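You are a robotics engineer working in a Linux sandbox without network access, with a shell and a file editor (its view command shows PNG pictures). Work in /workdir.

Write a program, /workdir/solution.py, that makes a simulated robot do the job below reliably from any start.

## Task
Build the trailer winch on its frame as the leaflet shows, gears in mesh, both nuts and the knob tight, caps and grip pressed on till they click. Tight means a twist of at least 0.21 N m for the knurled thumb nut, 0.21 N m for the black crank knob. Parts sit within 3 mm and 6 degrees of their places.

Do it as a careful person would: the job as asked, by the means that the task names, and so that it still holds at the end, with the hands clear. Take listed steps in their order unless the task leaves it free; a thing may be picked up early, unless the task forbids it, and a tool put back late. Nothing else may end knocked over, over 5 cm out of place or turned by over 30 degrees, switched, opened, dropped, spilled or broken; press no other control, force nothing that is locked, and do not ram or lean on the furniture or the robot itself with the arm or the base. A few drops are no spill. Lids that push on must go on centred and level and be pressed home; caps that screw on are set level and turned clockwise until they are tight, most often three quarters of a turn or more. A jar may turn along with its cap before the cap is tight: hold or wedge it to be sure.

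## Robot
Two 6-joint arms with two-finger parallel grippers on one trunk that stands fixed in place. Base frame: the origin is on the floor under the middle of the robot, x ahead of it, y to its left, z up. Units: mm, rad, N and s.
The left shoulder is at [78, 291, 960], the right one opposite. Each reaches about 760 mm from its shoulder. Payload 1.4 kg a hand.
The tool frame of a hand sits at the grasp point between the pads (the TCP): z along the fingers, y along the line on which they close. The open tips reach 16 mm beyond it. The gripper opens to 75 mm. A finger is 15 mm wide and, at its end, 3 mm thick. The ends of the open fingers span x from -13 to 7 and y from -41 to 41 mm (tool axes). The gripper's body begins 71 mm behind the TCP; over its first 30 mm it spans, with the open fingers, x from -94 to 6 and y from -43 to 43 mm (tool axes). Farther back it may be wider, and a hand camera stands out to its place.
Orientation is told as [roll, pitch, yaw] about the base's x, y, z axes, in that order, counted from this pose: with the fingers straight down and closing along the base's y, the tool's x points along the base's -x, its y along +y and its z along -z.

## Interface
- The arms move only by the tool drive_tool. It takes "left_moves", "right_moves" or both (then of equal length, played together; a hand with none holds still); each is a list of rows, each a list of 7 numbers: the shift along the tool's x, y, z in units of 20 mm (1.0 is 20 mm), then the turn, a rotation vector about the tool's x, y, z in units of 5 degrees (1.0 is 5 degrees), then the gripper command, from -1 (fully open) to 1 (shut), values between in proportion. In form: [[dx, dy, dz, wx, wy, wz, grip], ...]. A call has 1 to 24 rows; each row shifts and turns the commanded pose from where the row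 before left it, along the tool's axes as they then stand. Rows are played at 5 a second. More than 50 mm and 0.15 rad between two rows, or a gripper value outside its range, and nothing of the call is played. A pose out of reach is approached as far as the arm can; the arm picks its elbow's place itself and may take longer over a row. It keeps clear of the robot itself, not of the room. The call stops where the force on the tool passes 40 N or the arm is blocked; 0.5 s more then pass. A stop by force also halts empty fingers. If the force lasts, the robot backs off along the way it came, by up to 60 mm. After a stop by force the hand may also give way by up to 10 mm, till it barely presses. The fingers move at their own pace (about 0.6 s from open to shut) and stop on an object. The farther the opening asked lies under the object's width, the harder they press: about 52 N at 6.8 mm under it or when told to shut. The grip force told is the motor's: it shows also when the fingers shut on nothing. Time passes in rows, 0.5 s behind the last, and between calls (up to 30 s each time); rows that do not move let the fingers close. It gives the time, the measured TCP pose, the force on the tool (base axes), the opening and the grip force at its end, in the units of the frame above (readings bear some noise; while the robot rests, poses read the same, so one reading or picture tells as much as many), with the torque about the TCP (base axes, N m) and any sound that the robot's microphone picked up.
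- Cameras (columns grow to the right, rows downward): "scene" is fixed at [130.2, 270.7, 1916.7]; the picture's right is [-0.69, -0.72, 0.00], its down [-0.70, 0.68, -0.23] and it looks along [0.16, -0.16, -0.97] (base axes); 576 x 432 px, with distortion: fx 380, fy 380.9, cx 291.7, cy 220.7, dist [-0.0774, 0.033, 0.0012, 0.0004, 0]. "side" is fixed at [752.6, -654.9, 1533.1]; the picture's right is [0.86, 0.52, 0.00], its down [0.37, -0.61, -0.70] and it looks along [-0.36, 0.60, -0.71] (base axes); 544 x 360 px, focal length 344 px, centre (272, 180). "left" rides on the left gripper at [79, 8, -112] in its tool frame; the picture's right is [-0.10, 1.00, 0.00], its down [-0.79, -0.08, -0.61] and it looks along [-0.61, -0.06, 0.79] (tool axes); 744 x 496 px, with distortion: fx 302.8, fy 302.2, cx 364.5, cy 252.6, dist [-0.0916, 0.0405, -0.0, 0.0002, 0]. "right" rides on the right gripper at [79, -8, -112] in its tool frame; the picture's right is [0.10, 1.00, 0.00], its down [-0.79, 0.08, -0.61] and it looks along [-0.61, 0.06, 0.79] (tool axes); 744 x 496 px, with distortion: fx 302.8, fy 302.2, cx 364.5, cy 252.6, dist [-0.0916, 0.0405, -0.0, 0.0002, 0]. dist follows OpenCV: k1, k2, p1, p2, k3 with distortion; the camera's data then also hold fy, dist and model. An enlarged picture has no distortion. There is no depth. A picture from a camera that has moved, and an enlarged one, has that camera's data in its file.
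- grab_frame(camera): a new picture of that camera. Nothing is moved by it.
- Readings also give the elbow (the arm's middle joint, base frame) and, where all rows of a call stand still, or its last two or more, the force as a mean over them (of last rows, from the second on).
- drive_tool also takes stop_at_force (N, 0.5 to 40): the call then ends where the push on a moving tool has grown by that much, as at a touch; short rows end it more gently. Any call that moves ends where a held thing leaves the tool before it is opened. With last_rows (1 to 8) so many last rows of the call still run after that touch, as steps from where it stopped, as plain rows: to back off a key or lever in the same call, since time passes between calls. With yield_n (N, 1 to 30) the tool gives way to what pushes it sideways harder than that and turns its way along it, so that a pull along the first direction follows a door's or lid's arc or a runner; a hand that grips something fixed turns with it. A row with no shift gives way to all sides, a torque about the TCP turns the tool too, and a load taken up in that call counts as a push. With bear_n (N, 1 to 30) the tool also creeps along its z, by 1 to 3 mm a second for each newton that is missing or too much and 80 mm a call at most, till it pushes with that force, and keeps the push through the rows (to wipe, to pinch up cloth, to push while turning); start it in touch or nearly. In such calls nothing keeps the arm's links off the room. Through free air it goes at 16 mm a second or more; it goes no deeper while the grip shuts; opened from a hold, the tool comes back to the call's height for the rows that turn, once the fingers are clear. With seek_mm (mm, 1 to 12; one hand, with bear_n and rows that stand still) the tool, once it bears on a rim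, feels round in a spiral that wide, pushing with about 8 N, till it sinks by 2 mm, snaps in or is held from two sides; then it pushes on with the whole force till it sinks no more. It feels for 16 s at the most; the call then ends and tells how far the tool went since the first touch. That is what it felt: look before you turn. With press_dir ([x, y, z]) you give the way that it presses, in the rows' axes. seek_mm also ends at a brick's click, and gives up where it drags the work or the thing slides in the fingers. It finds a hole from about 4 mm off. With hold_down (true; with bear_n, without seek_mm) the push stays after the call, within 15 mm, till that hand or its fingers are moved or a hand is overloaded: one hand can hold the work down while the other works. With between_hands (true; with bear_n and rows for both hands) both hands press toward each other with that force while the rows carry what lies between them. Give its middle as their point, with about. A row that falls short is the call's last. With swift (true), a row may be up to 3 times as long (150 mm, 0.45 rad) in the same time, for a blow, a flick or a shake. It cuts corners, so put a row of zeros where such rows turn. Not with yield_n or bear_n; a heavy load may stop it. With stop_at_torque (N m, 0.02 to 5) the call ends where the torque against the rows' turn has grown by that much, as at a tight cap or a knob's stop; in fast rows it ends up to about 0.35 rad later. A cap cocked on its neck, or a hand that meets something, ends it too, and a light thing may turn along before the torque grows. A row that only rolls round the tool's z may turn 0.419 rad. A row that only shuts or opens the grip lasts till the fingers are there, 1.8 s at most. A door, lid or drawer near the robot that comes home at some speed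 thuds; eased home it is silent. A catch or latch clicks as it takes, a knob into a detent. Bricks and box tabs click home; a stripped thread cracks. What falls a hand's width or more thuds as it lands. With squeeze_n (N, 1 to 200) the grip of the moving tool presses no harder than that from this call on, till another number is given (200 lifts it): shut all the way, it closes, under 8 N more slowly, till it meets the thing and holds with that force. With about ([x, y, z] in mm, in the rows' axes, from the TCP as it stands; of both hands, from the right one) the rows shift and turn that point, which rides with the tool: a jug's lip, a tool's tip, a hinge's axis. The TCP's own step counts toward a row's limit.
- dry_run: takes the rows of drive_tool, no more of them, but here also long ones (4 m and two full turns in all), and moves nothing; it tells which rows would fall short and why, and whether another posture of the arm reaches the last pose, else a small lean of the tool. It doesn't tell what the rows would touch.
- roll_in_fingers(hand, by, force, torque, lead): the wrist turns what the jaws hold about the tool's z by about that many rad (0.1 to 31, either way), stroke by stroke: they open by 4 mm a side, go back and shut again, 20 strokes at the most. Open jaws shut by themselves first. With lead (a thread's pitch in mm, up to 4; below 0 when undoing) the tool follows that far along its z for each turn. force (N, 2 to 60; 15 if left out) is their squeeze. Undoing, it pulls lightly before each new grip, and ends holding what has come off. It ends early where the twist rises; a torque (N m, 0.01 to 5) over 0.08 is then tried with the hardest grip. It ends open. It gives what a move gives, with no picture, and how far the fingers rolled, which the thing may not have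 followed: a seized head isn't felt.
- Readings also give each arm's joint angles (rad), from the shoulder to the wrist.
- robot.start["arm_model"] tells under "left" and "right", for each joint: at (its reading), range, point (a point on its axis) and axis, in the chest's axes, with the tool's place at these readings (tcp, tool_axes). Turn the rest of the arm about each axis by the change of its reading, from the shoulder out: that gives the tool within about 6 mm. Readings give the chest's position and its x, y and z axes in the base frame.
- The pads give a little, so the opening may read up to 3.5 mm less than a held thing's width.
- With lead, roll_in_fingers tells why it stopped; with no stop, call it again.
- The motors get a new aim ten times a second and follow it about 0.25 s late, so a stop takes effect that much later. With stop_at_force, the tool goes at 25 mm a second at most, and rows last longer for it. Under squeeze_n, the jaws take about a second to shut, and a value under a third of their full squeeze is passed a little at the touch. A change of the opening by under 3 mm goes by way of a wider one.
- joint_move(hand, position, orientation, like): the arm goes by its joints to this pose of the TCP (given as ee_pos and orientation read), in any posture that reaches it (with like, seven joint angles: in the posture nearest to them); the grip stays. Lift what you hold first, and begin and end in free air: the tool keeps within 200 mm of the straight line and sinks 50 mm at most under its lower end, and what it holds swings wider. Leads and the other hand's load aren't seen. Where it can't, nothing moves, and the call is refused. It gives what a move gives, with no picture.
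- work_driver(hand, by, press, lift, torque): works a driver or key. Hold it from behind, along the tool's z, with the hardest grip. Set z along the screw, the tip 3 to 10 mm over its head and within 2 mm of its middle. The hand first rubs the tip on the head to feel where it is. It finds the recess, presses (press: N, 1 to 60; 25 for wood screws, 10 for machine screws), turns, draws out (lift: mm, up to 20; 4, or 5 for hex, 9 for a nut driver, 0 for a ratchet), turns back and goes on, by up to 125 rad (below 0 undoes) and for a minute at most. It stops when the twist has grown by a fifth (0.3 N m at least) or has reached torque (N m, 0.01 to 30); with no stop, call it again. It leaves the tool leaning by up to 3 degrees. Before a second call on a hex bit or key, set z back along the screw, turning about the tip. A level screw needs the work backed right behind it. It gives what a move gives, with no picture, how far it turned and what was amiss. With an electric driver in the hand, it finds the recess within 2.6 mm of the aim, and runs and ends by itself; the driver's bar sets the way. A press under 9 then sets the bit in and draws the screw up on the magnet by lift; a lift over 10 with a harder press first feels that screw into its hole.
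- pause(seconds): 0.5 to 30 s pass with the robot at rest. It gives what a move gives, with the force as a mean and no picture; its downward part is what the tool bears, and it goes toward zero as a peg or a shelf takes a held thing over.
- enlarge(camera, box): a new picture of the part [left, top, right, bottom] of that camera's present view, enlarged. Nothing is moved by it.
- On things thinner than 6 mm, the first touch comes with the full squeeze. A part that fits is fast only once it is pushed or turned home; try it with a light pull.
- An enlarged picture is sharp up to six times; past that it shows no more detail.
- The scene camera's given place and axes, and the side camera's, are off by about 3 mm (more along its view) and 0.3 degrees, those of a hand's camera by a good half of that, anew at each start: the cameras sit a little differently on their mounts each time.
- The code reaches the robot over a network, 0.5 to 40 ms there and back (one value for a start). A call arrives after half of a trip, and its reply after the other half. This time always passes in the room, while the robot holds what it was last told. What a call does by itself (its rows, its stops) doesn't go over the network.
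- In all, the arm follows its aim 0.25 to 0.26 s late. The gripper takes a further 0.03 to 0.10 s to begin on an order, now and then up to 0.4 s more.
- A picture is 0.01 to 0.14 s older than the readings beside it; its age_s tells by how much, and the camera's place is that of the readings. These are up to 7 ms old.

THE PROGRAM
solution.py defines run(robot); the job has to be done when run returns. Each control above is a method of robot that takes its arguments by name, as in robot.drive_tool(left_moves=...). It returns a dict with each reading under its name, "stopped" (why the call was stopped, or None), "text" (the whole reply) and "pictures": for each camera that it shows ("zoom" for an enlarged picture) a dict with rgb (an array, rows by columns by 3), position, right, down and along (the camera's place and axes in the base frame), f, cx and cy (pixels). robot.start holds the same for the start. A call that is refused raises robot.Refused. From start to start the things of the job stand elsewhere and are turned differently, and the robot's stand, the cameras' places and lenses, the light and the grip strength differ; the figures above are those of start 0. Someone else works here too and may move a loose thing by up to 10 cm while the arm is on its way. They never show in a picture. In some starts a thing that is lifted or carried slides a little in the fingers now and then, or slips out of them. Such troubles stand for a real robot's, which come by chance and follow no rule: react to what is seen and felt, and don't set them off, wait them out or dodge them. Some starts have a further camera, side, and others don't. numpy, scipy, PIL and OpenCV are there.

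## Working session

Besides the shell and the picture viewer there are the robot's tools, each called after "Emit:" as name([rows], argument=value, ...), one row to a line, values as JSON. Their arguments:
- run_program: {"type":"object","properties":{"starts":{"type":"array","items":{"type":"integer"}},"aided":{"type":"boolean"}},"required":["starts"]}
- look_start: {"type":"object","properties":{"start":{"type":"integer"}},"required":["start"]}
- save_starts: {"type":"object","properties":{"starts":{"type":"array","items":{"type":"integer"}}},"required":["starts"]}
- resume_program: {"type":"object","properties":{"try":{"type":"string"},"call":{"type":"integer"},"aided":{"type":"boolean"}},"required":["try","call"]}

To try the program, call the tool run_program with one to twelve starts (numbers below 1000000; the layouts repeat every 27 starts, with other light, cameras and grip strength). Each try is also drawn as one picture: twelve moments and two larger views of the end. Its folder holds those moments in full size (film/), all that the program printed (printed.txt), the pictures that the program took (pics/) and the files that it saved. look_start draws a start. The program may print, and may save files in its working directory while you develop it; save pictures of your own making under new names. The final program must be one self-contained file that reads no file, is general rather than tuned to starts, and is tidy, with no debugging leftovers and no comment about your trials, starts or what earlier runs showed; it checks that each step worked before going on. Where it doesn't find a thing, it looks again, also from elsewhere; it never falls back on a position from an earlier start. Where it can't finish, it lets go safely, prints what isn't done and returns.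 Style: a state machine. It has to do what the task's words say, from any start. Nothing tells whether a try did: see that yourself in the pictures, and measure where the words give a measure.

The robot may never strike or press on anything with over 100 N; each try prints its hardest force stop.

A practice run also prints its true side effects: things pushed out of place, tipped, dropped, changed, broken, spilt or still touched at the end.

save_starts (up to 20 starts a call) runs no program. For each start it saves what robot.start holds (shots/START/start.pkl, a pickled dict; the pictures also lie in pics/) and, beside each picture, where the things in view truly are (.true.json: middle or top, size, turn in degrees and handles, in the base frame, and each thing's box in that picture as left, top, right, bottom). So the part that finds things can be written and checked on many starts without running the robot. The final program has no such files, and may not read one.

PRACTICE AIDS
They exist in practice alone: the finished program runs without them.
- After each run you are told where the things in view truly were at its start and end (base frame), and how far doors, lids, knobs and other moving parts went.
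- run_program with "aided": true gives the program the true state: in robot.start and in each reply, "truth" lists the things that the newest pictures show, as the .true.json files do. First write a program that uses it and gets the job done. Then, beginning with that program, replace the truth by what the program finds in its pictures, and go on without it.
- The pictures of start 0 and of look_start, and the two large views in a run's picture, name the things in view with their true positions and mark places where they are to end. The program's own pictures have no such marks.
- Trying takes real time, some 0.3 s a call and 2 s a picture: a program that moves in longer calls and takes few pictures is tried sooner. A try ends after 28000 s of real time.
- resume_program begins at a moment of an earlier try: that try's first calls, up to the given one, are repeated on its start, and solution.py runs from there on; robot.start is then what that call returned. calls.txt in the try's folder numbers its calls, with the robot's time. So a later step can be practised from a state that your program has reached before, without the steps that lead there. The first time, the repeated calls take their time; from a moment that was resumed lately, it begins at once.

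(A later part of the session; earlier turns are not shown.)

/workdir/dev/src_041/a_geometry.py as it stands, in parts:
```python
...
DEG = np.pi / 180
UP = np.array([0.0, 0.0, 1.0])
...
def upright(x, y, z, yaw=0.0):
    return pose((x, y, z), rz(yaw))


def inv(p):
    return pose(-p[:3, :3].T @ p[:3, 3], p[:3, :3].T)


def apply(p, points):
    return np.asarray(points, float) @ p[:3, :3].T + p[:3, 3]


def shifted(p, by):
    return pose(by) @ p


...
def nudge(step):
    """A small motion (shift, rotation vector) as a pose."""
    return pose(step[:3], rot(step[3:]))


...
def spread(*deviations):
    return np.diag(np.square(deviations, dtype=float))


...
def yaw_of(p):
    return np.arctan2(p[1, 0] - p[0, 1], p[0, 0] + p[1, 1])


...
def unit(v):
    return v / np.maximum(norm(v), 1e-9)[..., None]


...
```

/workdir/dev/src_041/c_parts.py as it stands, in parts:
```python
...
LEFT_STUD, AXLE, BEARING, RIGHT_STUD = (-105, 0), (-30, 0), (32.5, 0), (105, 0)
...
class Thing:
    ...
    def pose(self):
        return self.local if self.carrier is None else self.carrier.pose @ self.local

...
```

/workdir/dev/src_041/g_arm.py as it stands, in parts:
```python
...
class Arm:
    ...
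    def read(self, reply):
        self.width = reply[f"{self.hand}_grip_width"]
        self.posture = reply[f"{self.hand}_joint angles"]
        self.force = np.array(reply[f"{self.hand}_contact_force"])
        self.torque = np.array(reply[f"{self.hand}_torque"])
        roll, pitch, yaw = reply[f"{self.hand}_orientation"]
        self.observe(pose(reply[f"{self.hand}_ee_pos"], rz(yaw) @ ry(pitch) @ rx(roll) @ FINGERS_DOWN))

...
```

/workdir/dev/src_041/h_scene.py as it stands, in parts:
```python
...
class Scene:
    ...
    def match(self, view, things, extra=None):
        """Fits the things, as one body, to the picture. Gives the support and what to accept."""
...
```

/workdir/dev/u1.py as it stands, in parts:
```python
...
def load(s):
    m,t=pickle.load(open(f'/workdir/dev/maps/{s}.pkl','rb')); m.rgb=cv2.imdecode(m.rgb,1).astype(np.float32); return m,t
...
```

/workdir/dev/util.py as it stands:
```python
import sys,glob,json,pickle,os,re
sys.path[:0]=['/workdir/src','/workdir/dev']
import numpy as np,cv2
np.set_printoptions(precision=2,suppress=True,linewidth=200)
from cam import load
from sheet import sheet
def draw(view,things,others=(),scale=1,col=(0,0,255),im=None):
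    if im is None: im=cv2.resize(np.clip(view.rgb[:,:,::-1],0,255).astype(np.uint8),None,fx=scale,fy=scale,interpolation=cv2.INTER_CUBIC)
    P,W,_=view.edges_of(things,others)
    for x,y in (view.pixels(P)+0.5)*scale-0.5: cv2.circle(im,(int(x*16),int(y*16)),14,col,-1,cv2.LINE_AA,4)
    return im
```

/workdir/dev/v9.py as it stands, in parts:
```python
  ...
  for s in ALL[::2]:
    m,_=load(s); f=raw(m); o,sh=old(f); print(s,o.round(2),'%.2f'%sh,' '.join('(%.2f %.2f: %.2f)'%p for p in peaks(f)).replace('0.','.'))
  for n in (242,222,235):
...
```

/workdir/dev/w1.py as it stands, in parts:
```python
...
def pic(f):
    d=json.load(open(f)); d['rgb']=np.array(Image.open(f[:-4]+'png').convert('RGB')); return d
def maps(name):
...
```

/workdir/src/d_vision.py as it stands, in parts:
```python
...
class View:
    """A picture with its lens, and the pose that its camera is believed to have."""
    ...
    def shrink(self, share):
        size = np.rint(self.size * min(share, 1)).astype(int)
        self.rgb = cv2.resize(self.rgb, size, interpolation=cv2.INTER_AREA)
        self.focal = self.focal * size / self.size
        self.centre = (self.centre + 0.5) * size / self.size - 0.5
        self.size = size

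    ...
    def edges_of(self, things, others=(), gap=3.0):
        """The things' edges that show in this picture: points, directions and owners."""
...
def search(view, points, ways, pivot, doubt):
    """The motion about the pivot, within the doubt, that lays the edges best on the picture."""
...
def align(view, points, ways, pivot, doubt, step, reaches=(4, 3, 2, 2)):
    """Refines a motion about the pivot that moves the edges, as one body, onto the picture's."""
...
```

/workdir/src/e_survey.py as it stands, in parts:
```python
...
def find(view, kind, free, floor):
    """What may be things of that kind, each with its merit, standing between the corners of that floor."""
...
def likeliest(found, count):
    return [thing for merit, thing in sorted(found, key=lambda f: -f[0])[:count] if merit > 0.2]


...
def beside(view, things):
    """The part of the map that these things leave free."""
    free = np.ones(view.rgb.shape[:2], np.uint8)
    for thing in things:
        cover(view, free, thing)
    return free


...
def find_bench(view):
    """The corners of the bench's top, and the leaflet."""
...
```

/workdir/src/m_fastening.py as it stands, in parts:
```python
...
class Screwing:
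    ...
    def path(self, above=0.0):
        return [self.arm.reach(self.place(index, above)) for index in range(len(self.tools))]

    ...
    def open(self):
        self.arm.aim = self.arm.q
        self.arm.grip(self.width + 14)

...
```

View /workdir/view/m001.png

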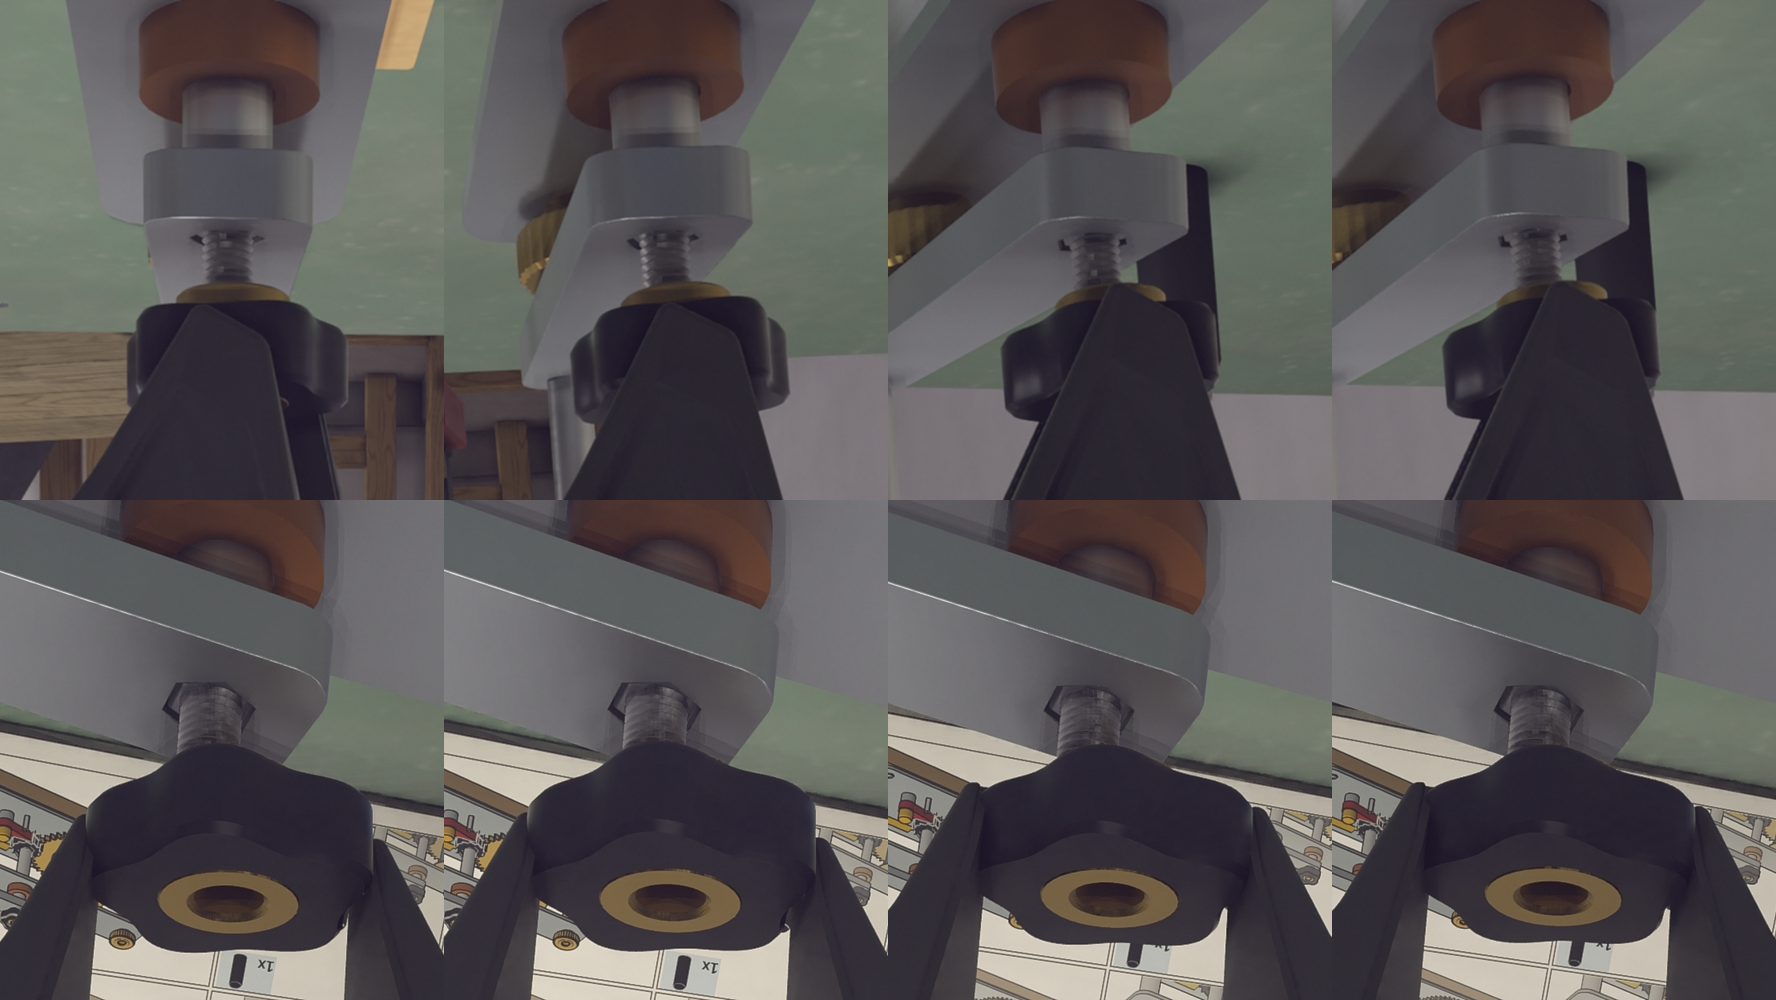

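```bash
cd /workdir/dev && ls maps | tr '\n' ' ' && cat rp.py | head -40 && cat f_tracker.py ../src/f_tracker.py 2>/dev/null
```

```text
0.pkl 1.pkl 10.pkl 100.pkl 101.pkl 102.pkl 103.pkl 104.pkl 105.pkl 106.pkl 107.pkl 108.pkl 109.pkl 11.pkl 110.pkl 111.pkl 12.pkl 13.pkl 14.pkl 15.pkl 16.pkl 18.pkl 19.pkl 2.pkl 25.pkl 3.pkl 4.pkl 6.pkl 9.pkl """Replay helpers: pictures of a run by call number."""
import sys; sys.path[:0]=['/workdir/src','/workdir/dev']
import pickle,glob,json,hook,a_geometry
a_geometry.note=lambda *a:None; a_geometry.show=lambda *a:None
from n_main import *
from PIL import Image
class Run:
    def __init__(s,name,first=0):
        s.dir='/workdir/runs/'+name; s.L=pickle.load(open(s.dir+'/log.pkl','rb')); s.first=first
        J=sorted((f for f in glob.glob(s.dir+'/pics/*.json') if 'true' not in f and '/000_' not in f),key=lambda f:int(f.split('/')[-1].split('_')[0]))
        s.files=dict(zip([i+1+first for i,(n,k,r) in enumerate(s.L) if n in('enlarge','grab_frame')],J))
    def call(s,c): return s.L[c-1-s.first]
    def pic(s,c):
        d=json.load(open(s.files[c])); d['rgb']=np.array(Image.open(s.files[c][:-4]+'png').convert('RGB')); return d
    def state(s,c): return hook.load(s.dir+'/ck/%04d.pkl'%c)[0]
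    def view(s,scene,c):
        arm=scene.arms[s.call(c)[1]['camera']=='right']; v=View(s.pic(c)); arm.observe(v.camera@inv(arm.mount)); v.eye,v.mount=arm.eye,arm.mount
        for k in range(c,s.first,-1):
            if 'left_ee_pos' in s.call(k)[2]: arm.width=s.call(k)[2][arm.hand+'_grip_width']; arm.partner.read(s.call(k)[2]); break
        v.screens=[t for t in scene.screens() if t.kind!='palm' or norm(t.at-arm.at)>1]; return arm,scene.aimed(v)
from e_survey import *


# ----------------------------------------------------------------- tracker

class Tracker:
    """One Kalman filter over the arms' errors, the cameras' mounts and the things' poses.

    Each of these has a pose, a carrier that it rides on, slopes() and correct(step).
    """

    def __init__(self):
        self.slots = {}
        self.doubt = np.zeros((0, 0))

    def enter(self, node, doubt):
        """Starts on something new, or afresh on something known."""
        if node not in self.slots:
            self.slots[node] = np.arange(len(doubt)) + len(self.doubt)
            self.doubt = block_diag(self.doubt, doubt)
        self.fade(self.slots[node], 0.0, doubt)

    def fade(self, slot, kept, doubt):
        self.doubt[slot] *= kept
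        self.doubt[:, slot] *= kept
        self.doubt[np.ix_(slot, slot)] += doubt

    def loosen(self, node, doubt):
        self.fade(self.slots[node], 1.0, doubt)

    def slopes(self, node, seen_from, pivot):
        """How the node moves against the other one with each unknown, in the pivot's axes."""
        out = np.zeros((6, len(self.doubt)))
        for link, sign in ((node, 1), (seen_from, -1)):
            while link is not None:
                out[:, self.slots[link]] += sign * link.slopes()
                link = link.carrier
        return adjoint(inv(pivot)) @ out

    def expect(self, slopes):
        return slopes @ self.doubt @ slopes.T

    def accept(self, slopes, step, before, after):
        """Takes in that a quantity is off by that step, its doubt falling from before to after."""
        gain = np.linalg.solve(before, slopes @ self.doubt).T
        self.doubt = self.doubt - gain @ (before - after) @ gain.T
        self.doubt = (self.doubt + self.doubt.T) / 2
        change = gain @ step
        for node, slot in self.slots.items():
            node.correct(change[slot])

    def measure(self, slopes, surprise, noise):
        before = self.expect(slopes) + noise / 2
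        gain = before @ np.linalg.inv(before + noise / 2)
        self.accept(slopes, gain @ surprise, before, before - gain @ before)

    def hand_over(self, thing, carrier, place=None):
        """From now on the thing rides on that carrier, where it is or at a new place."""
        place = thing.pose if place is None else place
        change = np.eye(len(self.doubt))
        change[self.slots[thing]] = self.slopes(thing, carrier, place)
        self.doubt = change @ self.doubt @ change.T
        thing.local = place if carrier is None else inv(carrier.pose) @ place
        thing.carrier = carrier
```

```bash
cd /workdir/src && cat c_parts.py | head -140; sed -n 120,190p b_shapes.py
```

```text
from b_shapes import *

# ------------------------------------------------------------------- parts
# A thing's origin is at its foot, on the axis of its hole. The frame's lies on top of its
# plate, with x from the left stud to the right one.

FRAME_HEIGHT = 24.0
LEFT_STUD, AXLE, BEARING, RIGHT_STUD = (-105, 0), (-30, 0), (32.5, 0), (105, 0)
PAWL_POST, STOP_PIN = (72, -20), (52, -31)
SCREWS = tuple(itertools.product((-110, 110), (-44, 44)))
CRANK_PIN = (115, 0)
STAND_PEGS = ((-28, 0), (28, 0))


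def frame_shape():
    s = Shape(1.0).slab(270, 120, 3, -FRAME_HEIGHT, -4).slab(249.8, 113.9, 12, -4, 0)
    s.rim(rounded(55, 14, 0, (62, 40)), 0.3).holes(0, 7.25, at=BEARING)
    for screw in SCREWS:
        s.holes(1.5, 4.4, at=screw)
    for stud in (LEFT_STUD, RIGHT_STUD):
        s.pin(4, 0, 84.7, 2.5, 3, stud)
    s.pin(6, 0, 83.5, 4.8, 1.2, AXLE).pin(3, 0, 19.3, 2.2, 0.8, STOP_PIN)
    s.pin(8, 0, 11.7, 7.3, 0.8, PAWL_POST).pin(4, 11.7, 29.6, 3, 1.2, PAWL_POST)
    return s.paint("white", rounded(230, 104, 20), 0)


def drum_shape():
    s = Shape().prism(gear(40, 52.5, 47, (0.08, 0.205, 0.32)), 0, 6).core(47, 0, 6)
    s.rod(27, 6, 51).holes(51, 10.7, 7.15).bore(6.5)
    return s.paint("brass", circle(41), 6).paint("blue", circle(19), 51)


def shaft_shape():
    s = Shape().rod(7, 0, 16).prism(gear(10, 15, 9.4, (0.05, 0.19, 0.3), 90 * DEG), 16, 26)
    s.core(9.4, 16, 26).prism(hexagon(15), 26, 37).core(7.5, 26, 37).rod(7, 37, 110)
    return s.prism(hexagon(10), 110, 119).core(5, 110, 119).pin(3.75, 119, 130, 2.5, 1.5)


def ring_shape():
    s = Shape().prism(toothed(12, [(0, 18), (0.06, 14.6)]), 0, 10).core(14.6, 0, 10)
    return s.rim(hexagon(16.3), 0, -1).rim(hexagon(16.3), 10).paint("steel", circle(12), 10)


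def pawl_shape():
    outline = np.vstack([polar(9, np.linspace(-129.5, 129.5, 60) * DEG), (-34.9, 1), (-34.9, -1)])
    s = Shape().prism(outline, 0, 10).core(9, 0, 10).holes(10, 4.55)
    for x, half in ((-14, 5), (-22, 3.4), (-29, 2), (-34.5, 0.9)):
        s.box((x, -half, 0), (0, half, 10))
    return s.paint("red", np.vstack([circle(6.8), rounded(18, 2, 1, (-17, 0))]), 10)


def plate_shape():
    s = Shape(1.0).slab(250, 48, 12, 0, 4)
    for at, radius in ((LEFT_STUD, 4.5), (AXLE, 6.3), (BEARING, 9.85), (RIGHT_STUD, 4.5)):
        s.holes(4, radius, at=at)
    return s.paint("white", rounded(230, 36, 15), 4)


def crank_shape():
    outline = rounded(138.3, 26, 6.3, (56.15, 0))
    outline[:, 1] -= 2.9 * np.sign(outline[:, 1]) * (outline[:, 0] > 50)
    s = Shape().prism(outline, 0, 10).rim(hexagon(10.6), 10).pin(5, 10, 50, 4.2, 1, CRANK_PIN)
    s.box((-11, -11.3, 0), (50, 11.3, 10)).box((40, -9.6, 0), (122, 9.6, 10))
    return s.paint("white", rounded(85, 10, 5, (55, 0)), 10)


def nut_shape():
    s = Shape().rod(9, 0, 5).rim(circle(14.35), 5.05, -1).flank(14.8, 5, 13).core(14.5, 5, 12.6)
    return s.core(13.2, 5, 14).holes(14, 5, 13.6).bore(5).paint("brass", circle(9), 14)


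def knob_shape():
    s = Shape().rod(9, 0, 5).rim(lobed(17, 3), 4.5, -1).rim(lobed(17, 3), 15.8)
    for lobe in polar(11.8, np.arange(18, 360, 72) * DEG):
        s.flank(6, 5, 15, lobe).core(5.9, 5.3, 14.5, lobe)
    s.core(14, 4.5, 15.8).holes(16, 8.4, 5.05).bore(5)
    return s.paint("black", circle(11), 16).paint("brass", circle(6.6), 16)


def cap_shape(radius, bore, top, end, taper, colour):
    s = Shape().pin(radius, 0, top, end, taper).bore(bore)
    return s.paint(colour, circle(radius / 2), top)


def stand_shape():
    s = Shape(1.0).slab(100, 40, 0, 0, 6)
    for peg in STAND_PEGS:
        s.core(9, 6, 19, peg).pin(5.1, 19, 25.2, 4, 1, peg)
    return s.paint("wood", rounded(10, 30, 5), 6)


def rack_shape():
    s = Shape(1.0).box((-67, -10, 0), (67, 10, 6))
    return s.slab(12, 80, 0, 0, 14, (-67, 0)).slab(12, 80, 0, 0, 14, (67, 0))


def leaflet_shape():
    s = Shape()
    for z in range(0, 300, 30):
        s.box((-220, 0.45 * z - 2, z), (220, 250, z + 30))
    return s


# A finger's cross-sections in tool axes: z, least x and thickness.
FINGER = np.array([(16, -5, 3.2), (4, -16, 4.8), (-11, -29, 7.5), (-25, -42, 12.5), (-39, -60, 17.5),
                   (-50, -96, 22.5), (-66, -96, 23)], float)


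def finger_shape(side):
    s = Shape()
    for wire in (((-41.7, 1.57, -24.8), (-16.2, -0.13, 3.2)), ((-3.4, 0, 15.95), (4.6, 0, 15.95)),
                 ((6.6, 0.3, 14.85), (6.6, 2.4, 14.85)), ((6.1, 4.78, 4.2), (6.1, 7.44, -10.8)),
                 ((6.1, 8.1, -12.8), (6.1, 13.1, -24.8))):
        s.wire(*np.multiply(wire, (1, side, 1)))
    for sections in (FINGER[:3], FINGER[2:5], FINGER[4:]):
        s.hull([(x, side * y, z) for z, back, thick in sections for x in (back, 7) for y in (0, thick)])
    return s


def palm_shape():
    s = Shape().box((-95, -44, -91), (7, 44, -66)).core(32, -200, -91, (-44, 0))
    return s.box((68, -25, -142), (104, 25, -104)).box((0, -16, -130), (70, 16, -100))


SHAPES = {
    "finger": finger_shape(1),
    "thumb": finger_shape(-1),
    "palm": palm_shape(),
    "frame": frame_shape(),
    "washer": Shape().rod(16, 0, 2.5).holes(2.5, 7.15).paint("white", circle(11.5), 2.5),
    "drum": drum_shape(),
    "cheek": Shape().rod(40, 0, 1.8).rod(12.85, 1.8, 12).holes(12, 7.1).bore(7.1)
                    .paint("brass", circle(30), 1.8),
    "shaft": shaft_shape(),
    "ring": ring_shape(),
    "pawl": pawl_shape(),
    "yellow cap": cap_shape(8, 4.2, 11.6, 7.35, 1.5, "yellow"),
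    "tube": Shape().rod(9.5, 0, 70).holes(70, 4.6).paint("white", circle(7), 70),
    "plate": plate_shape(),
    "bush": Shape().rod(9.4, 0.9, 3.6).core(8.5, 0, 2).rod(14, 3.6, 12.6).holes(12.6, 7.3).bore(7.3)
        return self

    def slab(self, length, width, radius, foot, top, at=(0, 0)):
        self.prism(rounded(length, width, radius, at), foot, top)
        for half in {(length / 2, width / 2 - radius), (length / 2 - radius, width / 2)}:
            self.box((*np.subtract(at, half), foot), (*np.add(at, half), top))
        return self

    def bounds(self):
        x, y, r, foot, top = self.rods.T
        solids = np.vstack([self.boxes, np.c_[x - r, y - r, foot, x + r, y + r, top]])
        return np.array([solids[:, :3].min(0), solids[:, 3:].max(0)])

    @property
    def height(self):
        return self.bounds[1, 2]

    @property
    def middle(self):
        return self.bounds.mean(0)

    @property
    def size(self):
        return np.ptp(self.bounds, axis=0).max()

    def edges_from(self, eye):
        """Points and directions of all edges, with the rods' flanks as seen from there."""
        centre, radius = self.flanks[:, :3], self.flanks[:, 3:]
        away = (eye - centre) * (1, 1, 0)
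        share = np.minimum(radius / np.maximum(norm(away), 1e-6)[:, None], 1)
        base = centre + unit(away) * radius * share
        side = np.cross(UP, unit(away)) * radius * np.sqrt(1 - share ** 2)
        facing = np.sum(self.rims[:, 2:] * (eye - self.rims[:, :1]), 2).max(1) > 0
        return (np.vstack([self.rims[facing, 0], base + side, base - side]),
                np.vstack([self.rims[facing, 1], np.tile(UP, (2 * len(base), 1))]))

    def hides(self, points, eye, margin):
        """Which points lie behind the solids, these grown by the margin."""
        ray = eye - points
        ray[np.abs(ray) < 1e-6] = 1e-6
        hidden = np.zeros(len(points), bool)
        flat = np.sum(ray[:, :2] ** 2, 1)
        for x, y, radius, foot, top in self.rods:
            a = (foot - margin - points[:, 2]) / ray[:, 2]
            b = (top + margin - points[:, 2]) / ray[:, 2]
            enter, leave = np.maximum(np.minimum(a, b), 0), np.minimum(np.maximum(a, b), 1)
            off = points[:, :2] - (x, y)
            near = np.clip(-np.sum(off * ray[:, :2], 1) / flat, enter, leave)
            hidden |= (enter < leave) & (norm(off + ray[:, :2] * near[:, None]) < radius + margin)
        for box in self.boxes:
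            a, b = (box[:3] - margin - points) / ray, (box[3:] + margin - points) / ray
            enter = np.maximum(np.minimum(a, b).max(1), 0)
            hidden |= enter < np.minimum(np.maximum(a, b).min(1), 1)
        for planes in self.hulls:
            rate = ray @ planes[:, :3].T
            cut = -(points @ planes[:, :3].T + planes[:, 3] - 0.5) / rate
            hidden |= np.where(rate < 0, cut, 0).max(1).clip(0) < np.where(rate > 0, cut, 1).min(1)
        return hidden

    def distance(self, points):
        """How far each point lies outside the solids."""
        best = np.full(len(points), np.inf)
        for x, y, radius, foot, top in self.rods:
            out = np.c_[norm(points[:, :2] - (x, y)) - radius,
                        np.maximum(foot - points[:, 2], points[:, 2] - top)]
            best = np.minimum(best, norm(np.maximum(out, 0)) + np.minimum(out.max(1), 0))
        for box in self.boxes:
            out = np.maximum(box[:3] - points, points - box[3:])
            best = np.minimum(best, norm(np.maximum(out, 0)) + np.minimum(out.max(1), 0))
        return best
```

```bash
cd /workdir/dev && cat > x1.py <<'E'
from w1 import *
from u1 import load
from util import draw
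m=next(maps('041_start1042')); c,l=find_bench(m)
fr=likeliest(find(m,'frame',beside(m,[l]),c+UP*24),1)[0]; print(fr.at,yaw_of(fr.pose)/DEG)
R='/workdir/runs/041_start1042/pics/%d_zoom.json'
out=[]
for pair in ((1082,1083),(1149,1150),(1516,1517),(1549,1550)):
    sh=Thing('shaft',fr.pose@upright(*BEARING,-15.4,0)); 
    cr=Thing('crank',upright(0,0,110,0),sh); bu=Thing('bush',upright(0,0,85.7,0),sh); kn=Thing('knob',upright(0,0,127,0),sh)
    V=[View(pic(R%i)) for i in pair]
    for v in V:
        v.shrink(.6)
        # aim the camera so that the knob's foot is mid-picture
        ray=v.camera[:3,:3]@unit(np.r_[(v.size/2-v.centre)/v.focal,1]); d=kn.at-v.camera[:3,3]
        v.camera=shifted(v.camera,d-ray*(d@ray))
        for s in (4,1.5,.7):
            p,w,_=v.edges_of([cr,sh,bu],[kn]); D=spread(s,s,s,.012*s,.012*s,.012*s)
            f=align(v,p,w,cr.pose,D,search(v,p,w,cr.pose,D)); v.camera=cr.pose@inv(nudge(f.step))@inv(cr.pose)@v.camera
        kn.local=upright(0,0,127,0); best=None
        for y in range(0,72,12):
            kn.local=upright(0,0,127,y*DEG); p,w,_=v.edges_of([kn]); D=spread(1.5,1.5,1.5,.04,.04,.08)
            g=align(v,p,w,kn.pose,D,search(v,p,w,kn.pose,D))
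            if best is None or g.support>best[0]: best=g.support,kn.local@nudge(g.step)
        kn.local=best[1]; print(pair,'%.2f %.2f'%(f.support,best[0]),kn.local[:3,3]-(0,0,130),kn.local[:3,2]*57.3,apply(inv(sh.pose),v.camera[:3,3]).round())
        out.append(cv2.resize(draw(v,[cr,sh,bu,kn],()),(600,400))[:,100:500])
cv2.imwrite('../view/m002.png',np.vstack([np.hstack(out[::2]),np.hstack(out[1::2])]))
E
time python3 x1.py
```

```text
[468.06  58.34 764.  ] -90.42670604387985
(1082, 1083) 0.25 0.19 [-0.25  1.4  -1.07] [-2.43  0.13 57.25] [-285.    0.  197.]
(1082, 1083) 0.40 0.46 [-3.44 -2.26  2.56] [-1.89  0.35 57.27] [  42. -119.  212.]
(1149, 1150) 0.32 0.24 [-3.7   0.66  0.01] [-5.31 -0.25 57.05] [-291.  -60.  192.]
(1149, 1150) 0.39 0.46 [-3.04 -2.05  1.76] [-1.67 -0.23 57.28] [  44. -119.  210.]
(1516, 1517) 0.35 0.14 [-2.9   0.76 -0.28] [-5.63  0.52 57.02] [-268. -132.  195.]
(1516, 1517) 0.41 0.45 [-3.87 -2.4   1.52] [-2.09 -0.68 57.26] [  41. -123.  207.]
(1549, 1550) 0.35 0.15 [-3.38  0.77  0.06] [-5.59  1.34 57.01] [-269. -133.  196.]
(1549, 1550) 0.40 0.45 [-3.   -2.29  1.87] [-1.54 -0.42 57.28] [  43. -122.  207.]
real	0m26.033s
user	0m25.115s
sys	0m1.038s
```

View /workdir/view/m002.png

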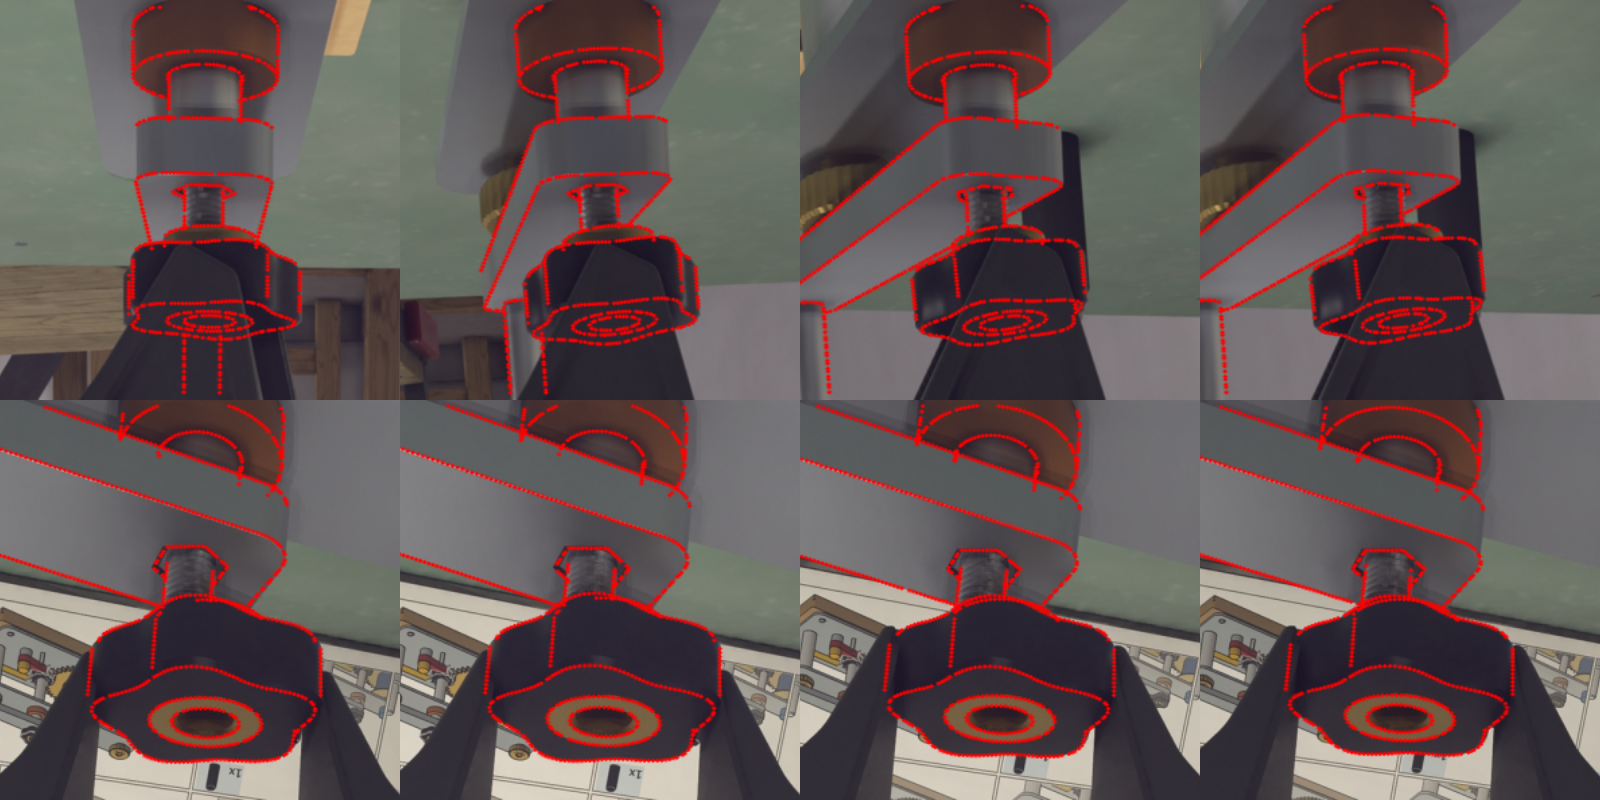

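```bash
cd /workdir && python3 - <<'E'
import re,glob,json,numpy as np
L=[l.split() for l in open('runs/041_start1042/calls.txt') if l[0].isdigit()]
J=sorted((f for f in glob.glob('runs/041_start1042/pics/*.json') if 'true' not in f and '/000_' not in f),key=lambda f:int(f.split('/')[-1].split('_')[0]))
P=[l for l in L if l[3] in('enlarge','grab_frame')]
for l,f in zip(P,J):
    if 975<int(l[0])<1032 or 1484<int(l[0])<1560:
        d=json.load(open(f)); print(l[0],l[1],f.split('/')[-1],np.round(d['position'],1),round(d['f']))
print(' '.join(l[0]+l[3][0]+':'+l[1] for l in L if 1000<int(l[0])<1062))
E
```

```text
976 1644.0 1035_right.json [ 454.5    4.4 1041.5] 303
981 1651.8 1040_zoom.json [486.4 256.  948.1] 1008
982 1653.4 1041_right.json [ 455.8    8.  1030.7] 303
987 1659.2 1046_zoom.json [ 455.8    6.1 1047.3] 458
988 1660.0 1047_zoom.json [486.6 255.8 948.2] 1291
992 1671.7 1051_zoom.json [ 468.1 -234.8  852.2] 1542
995 1674.6 1054_zoom.json [ 467.5 -234.1  823.9] 1649
1004 1687.2 1063_zoom.json [ 469.2 -233.8  842.2] 1624
1009 1697.1 1069_zoom.json [350.  -11.1 980.5] 915
1012 1699.7 1072_zoom.json [468.5 306.7 953.1] 1770
1013 1700.5 1073_zoom.json [351.7 -12.7 967.3] 1039
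1022 1715.1 1082_zoom.json [468.1 306.8 953.4] 1744
1023 1716.1 1083_zoom.json [351.2 -12.9 958.9] 1159
1026 1718.6 1086_zoom.json [350.7 -13.4 969.5] 1044
1029 1721.2 1089_zoom.json [467.9 307.  953.8] 1745
1030 1721.9 1090_zoom.json [351.7 -11.8 965.4] 1054
1485 2304.7 1550_zoom.json [347.2 -11.6 957. ] 1136
1498 2326.1 1564_zoom.json [346.7 -11.3 974.3] 959
1501 2328.6 1567_zoom.json [342.  284.8 963. ] 1742
1502 2329.3 1568_zoom.json [347.6 -10.8 964.7] 1036
1508 2337.2 1574_zoom.json [341.7 284.7 962.8] 1718
1509 2338.1 1575_zoom.json [346.  -11.6 954.7] 1174
1513 2342.0 1579_zoom.json [346.7 -12.2 979. ] 1530
1514 2342.8 1580_zoom.json [341.6 284.6 962.7] 1754
1517 2349.7 1583_zoom.json [ 447.5 -221.7  883.9] 988
1520 2353.0 1586_zoom.json [ 445.8 -219.6  819.6] 966
1529 2367.5 1595_zoom.json [ 376.9  -43.2 1018.1] 1532
1547 2421.0 1613_zoom.json [384.6 -50.  986. ] 1452
1001d:1684.5 1002d:1686.2 1003p:1687.2 1004e:1687.2 1005d:1690.4 1006d:1694.7 1007p:1696.0 1008p:1697.0 1009e:1697.1 1010d:1698.7 1011p:1699.7 1012e:1699.7 1013e:1700.5 1014d:1703.9 1015d:1706.6 1016d:1709.3 1017d:1710.2 1018d:1711.2 1019d:1712.1 1020d:1714.1 1021p:1715.1 1022e:1715.1 1023e:1716.1 1024d:1717.6 1025p:1718.6 1026e:1718.6 1027d:1720.2 1028p:1721.2 1029e:1721.2 1030e:1721.9 1031d:1725.2 1032d:1727.9 1033d:1730.7 1034d:1733.4 1035j:1734.1 1036d:1736.8 1037d:1739.5 1038d:1740.6 1039d:1741.5 1040d:1742.5 1041d:1744.4 1042p:1745.4 1043e:1745.4 1044e:1746.1 1045d:1747.4 1046p:1748.4 1047e:1748.4 1048d:1750.0 1049p:1751.0 1050e:1751.0 1051e:1751.5 1052d:1754.9 1053d:1755.8 1054d:1756.7 1055d:1757.6 1056d:1759.5 1057p:1760.5 1058e:1760.5 1059e:1761.4 1060d:1762.8 1061d:1763.7
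```

```bash
cd /workdir && python3 - <<'E'
import cv2,numpy as np
R='runs/041_start1042/pics/%d_zoom.png'
rows=[]
for a in ([1046,1047,1072,1574],[1069,1073,1568,1575]):
    rows.append(np.hstack([cv2.resize(cv2.imread(R%i)[:,60:684],(468,372),interpolation=3) for i in a]))
cv2.imwrite('view/m003.png',np.vstack(rows))
E
```

```text
(no output)
```

View /workdir/view/m003.png

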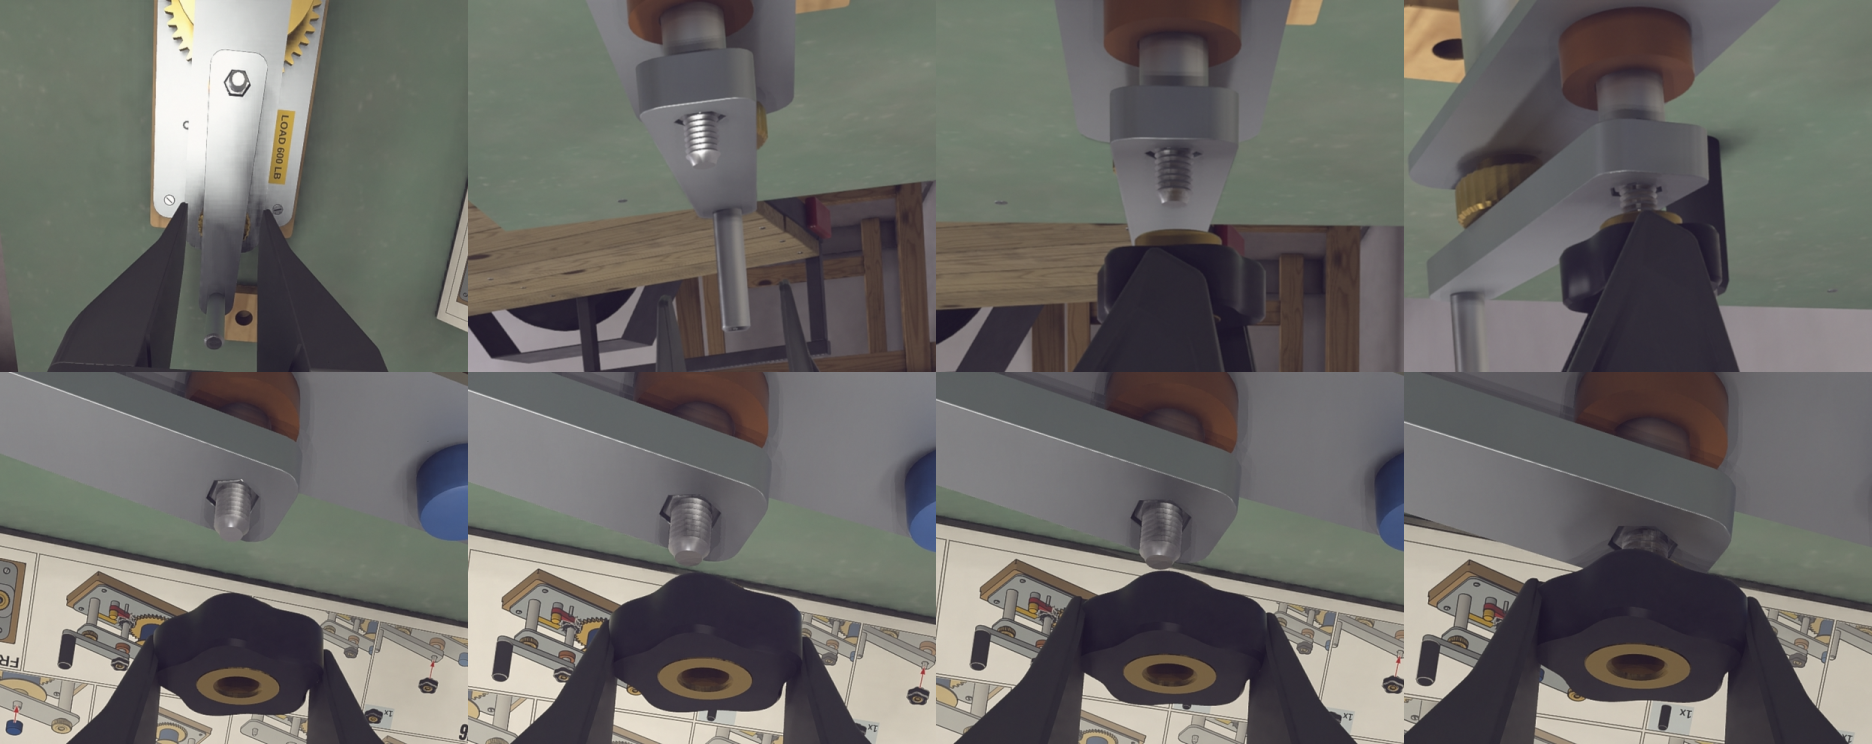

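```bash
cd /workdir/dev && cat > x2.py <<'E'
from rp import *
import re,os
for d in sorted(glob.glob('/workdir/runs/034_*')):
    N=open(d+'/notes.txt').read().split('\n')
    ck=[(int(re.match(r'\[(\d+)',l)[1]),l.split('CHECKPOINT ')[1]) for l in N if 'CHECKPOINT' in l and 'knob' in l]
    print(os.path.basename(d))
    for c,l in ck:
        if l.split()[0] in('fetch','inspect','screw','tick_off'):
            try: b=hook.load(d+'/ck/%04d.pkl'%c)[0]
            except Exception as e: print(e); continue
            s=b.scene; sh,cr,fr=map(s.one,('shaft','crank','frame'))
            print('  ',c,l,'crank hub on shaft',apply(cr.local,(0,0,5)),'tilt',cr.local[:2,2]*57.3,'shaft top on frame',apply(inv(fr.pose)@sh.pose,(0,0,130))-(*BEARING,0),'knob',apply(inv(sh.pose),b.thing.at) if l[0]!='f' else '', 'yaw',round(yaw_of(sh.local)/DEG))
E
python3 x2.py | cut -c1-200
```

```text
034_start217
   956 fetch knob crank hub on shaft [  0.14   0.03 113.72] tilt [ 3.86 -0.03] shaft top on frame [  0.36   0.1  114.26] knob  yaw -1
   992 inspect knob crank hub on shaft [ -0.12   0.02 114.58] tilt [ 4.03 -0.13] shaft top on frame [  0.38   0.13 114.14] knob [  0.28   0.35 126.93] yaw -1
   995 screw knob crank hub on shaft [ -0.11   0.02 114.58] tilt [ 4.04 -0.13] shaft top on frame [  0.37   0.12 114.15] knob [ -0.46  -0.12 127.08] yaw -1
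   1178 tick_off knob crank hub on shaft [  0.13  -0.13 114.99] tilt [ 0.88 -0.22] shaft top on frame [  0.37   0.14 114.15] knob [ -3.16 104.66  -8.5 ] yaw 0
034_start218
   1031 fetch knob crank hub on shaft [ -0.42  -1.43 114.83] tilt [-5.81 -2.57] shaft top on frame [ -1.9   -1.44 114.38] knob  yaw 109
   1066 inspect knob crank hub on shaft [ -0.46  -1.27 115.38] tilt [-5.87 -2.55] shaft top on frame [ -1.51  -1.45 114.28] knob [ -0.59  -1.   127.52] yaw 109
   1069 screw knob crank hub on shaft [ -0.44  -1.18 115.41] tilt [-5.85 -2.52] shaft top on frame [ -1.43  -1.44 114.29] knob [ -0.27  -1.01 127.54] yaw 109
   1246 tick_off knob crank hub on shaft [ -0.22  -0.34 114.91] tilt [-0.31 -1.7 ] shaft top on frame [ -1.36  -1.41 114.26] knob [-248.48 -273.6    -9.56] yaw 117
034_start219
   964 fetch knob crank hub on shaft [ -0.08  -0.69 114.85] tilt [-2.67 -3.51] shaft top on frame [ -1.05   0.1  114.05] knob  yaw 120
   1002 inspect knob crank hub on shaft [  0.23  -0.21 114.57] tilt [-2.73 -3.1 ] shaft top on frame [ -0.43   0.58 113.92] knob [  0.24  -0.35 126.92] yaw 120
   1005 screw knob crank hub on shaft [  0.24  -0.24 114.56] tilt [-2.72 -3.12] shaft top on frame [ -0.46   0.54 113.94] knob [ -0.33   0.43 127.42] yaw 120
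   1117 tick_off knob crank hub on shaft [ -0.13   0.08 114.88] tilt [-0.78 -0.54] shaft top on frame [ -0.49   0.41 113.94] knob [-137.55   47.86   -8.43] yaw 120
034_start220
   949 fetch knob crank hub on shaft [ -0.28  -0.34 115.05] tilt [-3.53 -4.25] shaft top on frame [ -1.59   0.56 113.99] knob  yaw 117
   985 inspect knob crank hub on shaft [ -0.52  -0.76 114.66] tilt [-3.11 -3.94] shaft top on frame [ -1.73   0.43 113.96] knob [ -1.25  -0.43 127.35] yaw 117
   988 screw knob crank hub on shaft [ -0.39  -0.7  114.63] tilt [-3.08 -3.91] shaft top on frame [ -1.68   0.39 113.97] knob [ -0.58  -0.43 127.34] yaw 117
   1117 tick_off knob crank hub on shaft [ -0.18  -0.26 114.78] tilt [-0.79 -1.45] shaft top on frame [ -1.59   0.38 113.98] knob [-252.88 -234.46  -11.89] yaw 120
034_start222
   973 fetch knob crank hub on shaft [  0.39  -0.23 114.19] tilt [ 1.5  -2.89] shaft top on frame [  0.46   0.32 114.06] knob  yaw 61
   1009 inspect knob crank hub on shaft [  0.39   0.16 114.65] tilt [ 1.76 -3.3 ] shaft top on frame [  0.63   0.36 114.04] knob [  0.24  -0.37 127.44] yaw 61
   1012 screw knob crank hub on shaft [  0.39   0.16 114.65] tilt [ 1.77 -3.3 ] shaft top on frame [  0.62   0.36 114.06] knob [ -0.23   0.02 127.39] yaw 61
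   1172 tick_off knob crank hub on shaft [  0.03   0.13 114.84] tilt [ 0.19 -0.66] shaft top on frame [  0.57   0.36 114.04] knob [ 376.52 -153.15   -6.13] yaw 60
034_start225
   988 fetch knob crank hub on shaft [ -0.18   1.1  114.86] tilt [-0.92  4.44] shaft top on frame [  0.25   0.24 113.85] knob  yaw -125
   1032 inspect knob crank hub on shaft [ -1.01   0.04 114.67] tilt [-1.11  4.12] shaft top on frame [  0.21  -0.1  113.93] knob [ -0.77  -0.24 127.14] yaw -125
   1035 screw knob crank hub on shaft [ -1.13   0.2  114.64] tilt [-1.15  4.2 ] shaft top on frame [  0.13  -0.1  113.96] knob [  0.36  -0.89 127.66] yaw -125
   1217 tick_off knob crank hub on shaft [  0.07  -0.15 114.87] tilt [-0.1   0.66] shaft top on frame [  0.05  -0.14 113.93] knob [-161.99  422.89   -7.53] yaw -120
034_start227
   1009 fetch knob crank hub on shaft [  0.18  -1.   115.09] tilt [ 2.36 -3.44] shaft top on frame [  0.06   0.3  114.1 ] knob  yaw 61
   1046 inspect knob crank hub on shaft [  2.22  -0.64 114.31] tilt [ 2.21 -3.65] shaft top on frame [  0.13   0.26 114.07] knob [  0.01   0.59 127.12] yaw 61
   1049 screw knob crank hub on shaft [  2.26  -0.64 114.31] tilt [ 2.22 -3.65] shaft top on frame [  0.12   0.25 114.08] knob [ -0.37  -0.01 127.2 ] yaw 61
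   1214 tick_off knob crank hub on shaft [ -0.05   0.07 114.8 ] tilt [ 0.36 -1.15] shaft top on frame [  0.1    0.22 114.06] knob [  -2.41 -248.53   -7.69] yaw 60
034_start228
   1003 fetch knob crank hub on shaft [ -0.39   0.3  114.65] tilt [-5.14  3.37] shaft top on frame [ -0.51  -0.33 114.3 ] knob  yaw 170
   1029 fetch knob crank hub on shaft [ -0.39   0.3  114.65] tilt [-5.14  3.38] shaft top on frame [ -0.53  -0.31 114.31] knob  yaw 170
   1074 inspect knob crank hub on shaft [ -0.29   0.11 114.76] tilt [-5.04  3.43] shaft top on frame [ -0.4   -0.76 114.38] knob [ -0.27   0.34 126.75] yaw 170
   1077 screw knob crank hub on shaft [ -0.2    0.1  114.75] tilt [-4.98  3.43] shaft top on frame [ -0.31  -0.79 114.41] knob [ -0.94   0.04 127.36] yaw 170
   1217 tick_off knob crank hub on shaft [ -0.27  -0.14 114.81] tilt [-1.14 -0.26] shaft top on frame [ -0.38  -0.74 114.39] knob [-74.53 102.78  -7.56] yaw 177
034_start235
   1068 fetch knob crank hub on shaft [ -0.72   0.36 115.29] tilt [-4.48  0.46] shaft top on frame [ -0.04   0.19 114.1 ] knob  yaw 180
   1106 inspect knob crank hub on shaft [ -0.31   0.32 115.03] tilt [-4.51  0.39] shaft top on frame [ -0.06   0.07 114.11] knob [ -0.01   0.05 127.04] yaw 180
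   1109 screw knob crank hub on shaft [ -0.33   0.31 115.05] tilt [-4.52  0.39] shaft top on frame [ -0.08   0.07 114.11] knob [  0.35   0.08 127.24] yaw 180
   1236 tick_off knob crank hub on shaft [ -0.46   0.21 115.2 ] tilt [-1.    0.11] shaft top on frame [ -0.11   0.07 114.11] knob [-319.43  -71.6    -9.63] yaw -180
034_start238
   962 fetch knob crank hub on shaft [  0.16   0.47 115.7 ] tilt [-2.08  4.85] shaft top on frame [ -1.43   0.74 113.88] knob  yaw -121
   1048 inspect knob crank hub on shaft [ -0.91   1.25 115.4 ] tilt [-2.45  5.06] shaft top on frame [ -1.47   0.32 113.74] knob [ -1.01   0.29 127.32] yaw -121
   1051 screw knob crank hub on shaft [ -0.9    1.23 115.4 ] tilt [-2.45  5.05] shaft top on frame [ -1.45   0.33 113.75] knob [ -0.16   0.27 128.05] yaw -121
   1220 tick_off knob crank hub on shaft [ -0.04   0.14 115.  ] tilt [-0.68  0.96] shaft top on frame [ -1.49   0.28 113.78] knob [-381.62   66.63  -10.46] yaw -120
034_start239
   1043 fetch knob crank hub on shaft [ -0.37  -0.69 114.81] tilt [-2.28 -3.27] shaft top on frame [  0.34   0.05 114.15] knob  yaw 120
   1081 inspect knob crank hub on shaft [  0.13  -0.11 114.73] tilt [-2.26 -3.43] shaft top on frame [  0.1    0.12 114.21] knob [  0.49  -0.35 127.25] yaw 120
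   1084 screw knob crank hub on shaft [  0.11  -0.11 114.73] tilt [-2.27 -3.42] shaft top on frame [  0.09   0.13 114.21] knob [  0.6    0.12 127.45] yaw 120
   1218 tick_off knob crank hub on shaft [  0.1    0.28 114.83] tilt [-0.41 -0.45] shaft top on frame [  0.02   0.14 114.21] knob [-225.57  -97.6    -7.81] yaw 120
034_start242
   1149 fetch knob crank hub on shaft [ -0.07   0.81 115.4 ] tilt [-2.29  4.21] shaft top on frame [ -0.82   0.32 114.32] knob  yaw -120
   1186 inspect knob crank hub on shaft [ -0.13   0.55 114.84] tilt [-2.51  3.95] shaft top on frame [ -0.84   0.15 114.3 ] knob [ -0.04   1.47 127.3 ] yaw -120
   1189 screw knob crank hub on shaft [ -0.1    0.46 114.85] tilt [-2.48  3.9 ] shaft top on frame [ -0.71   0.12 114.33] knob [ -0.32   0.87 127.42] yaw -120
   1322 tick_off knob crank hub on shaft [  0.07  -0.23 114.8 ] tilt [ 0.28 -1.67] shaft top on frame [ -0.8    0.04 114.35] knob [-92.67 127.3   -8.85] yaw -120
```

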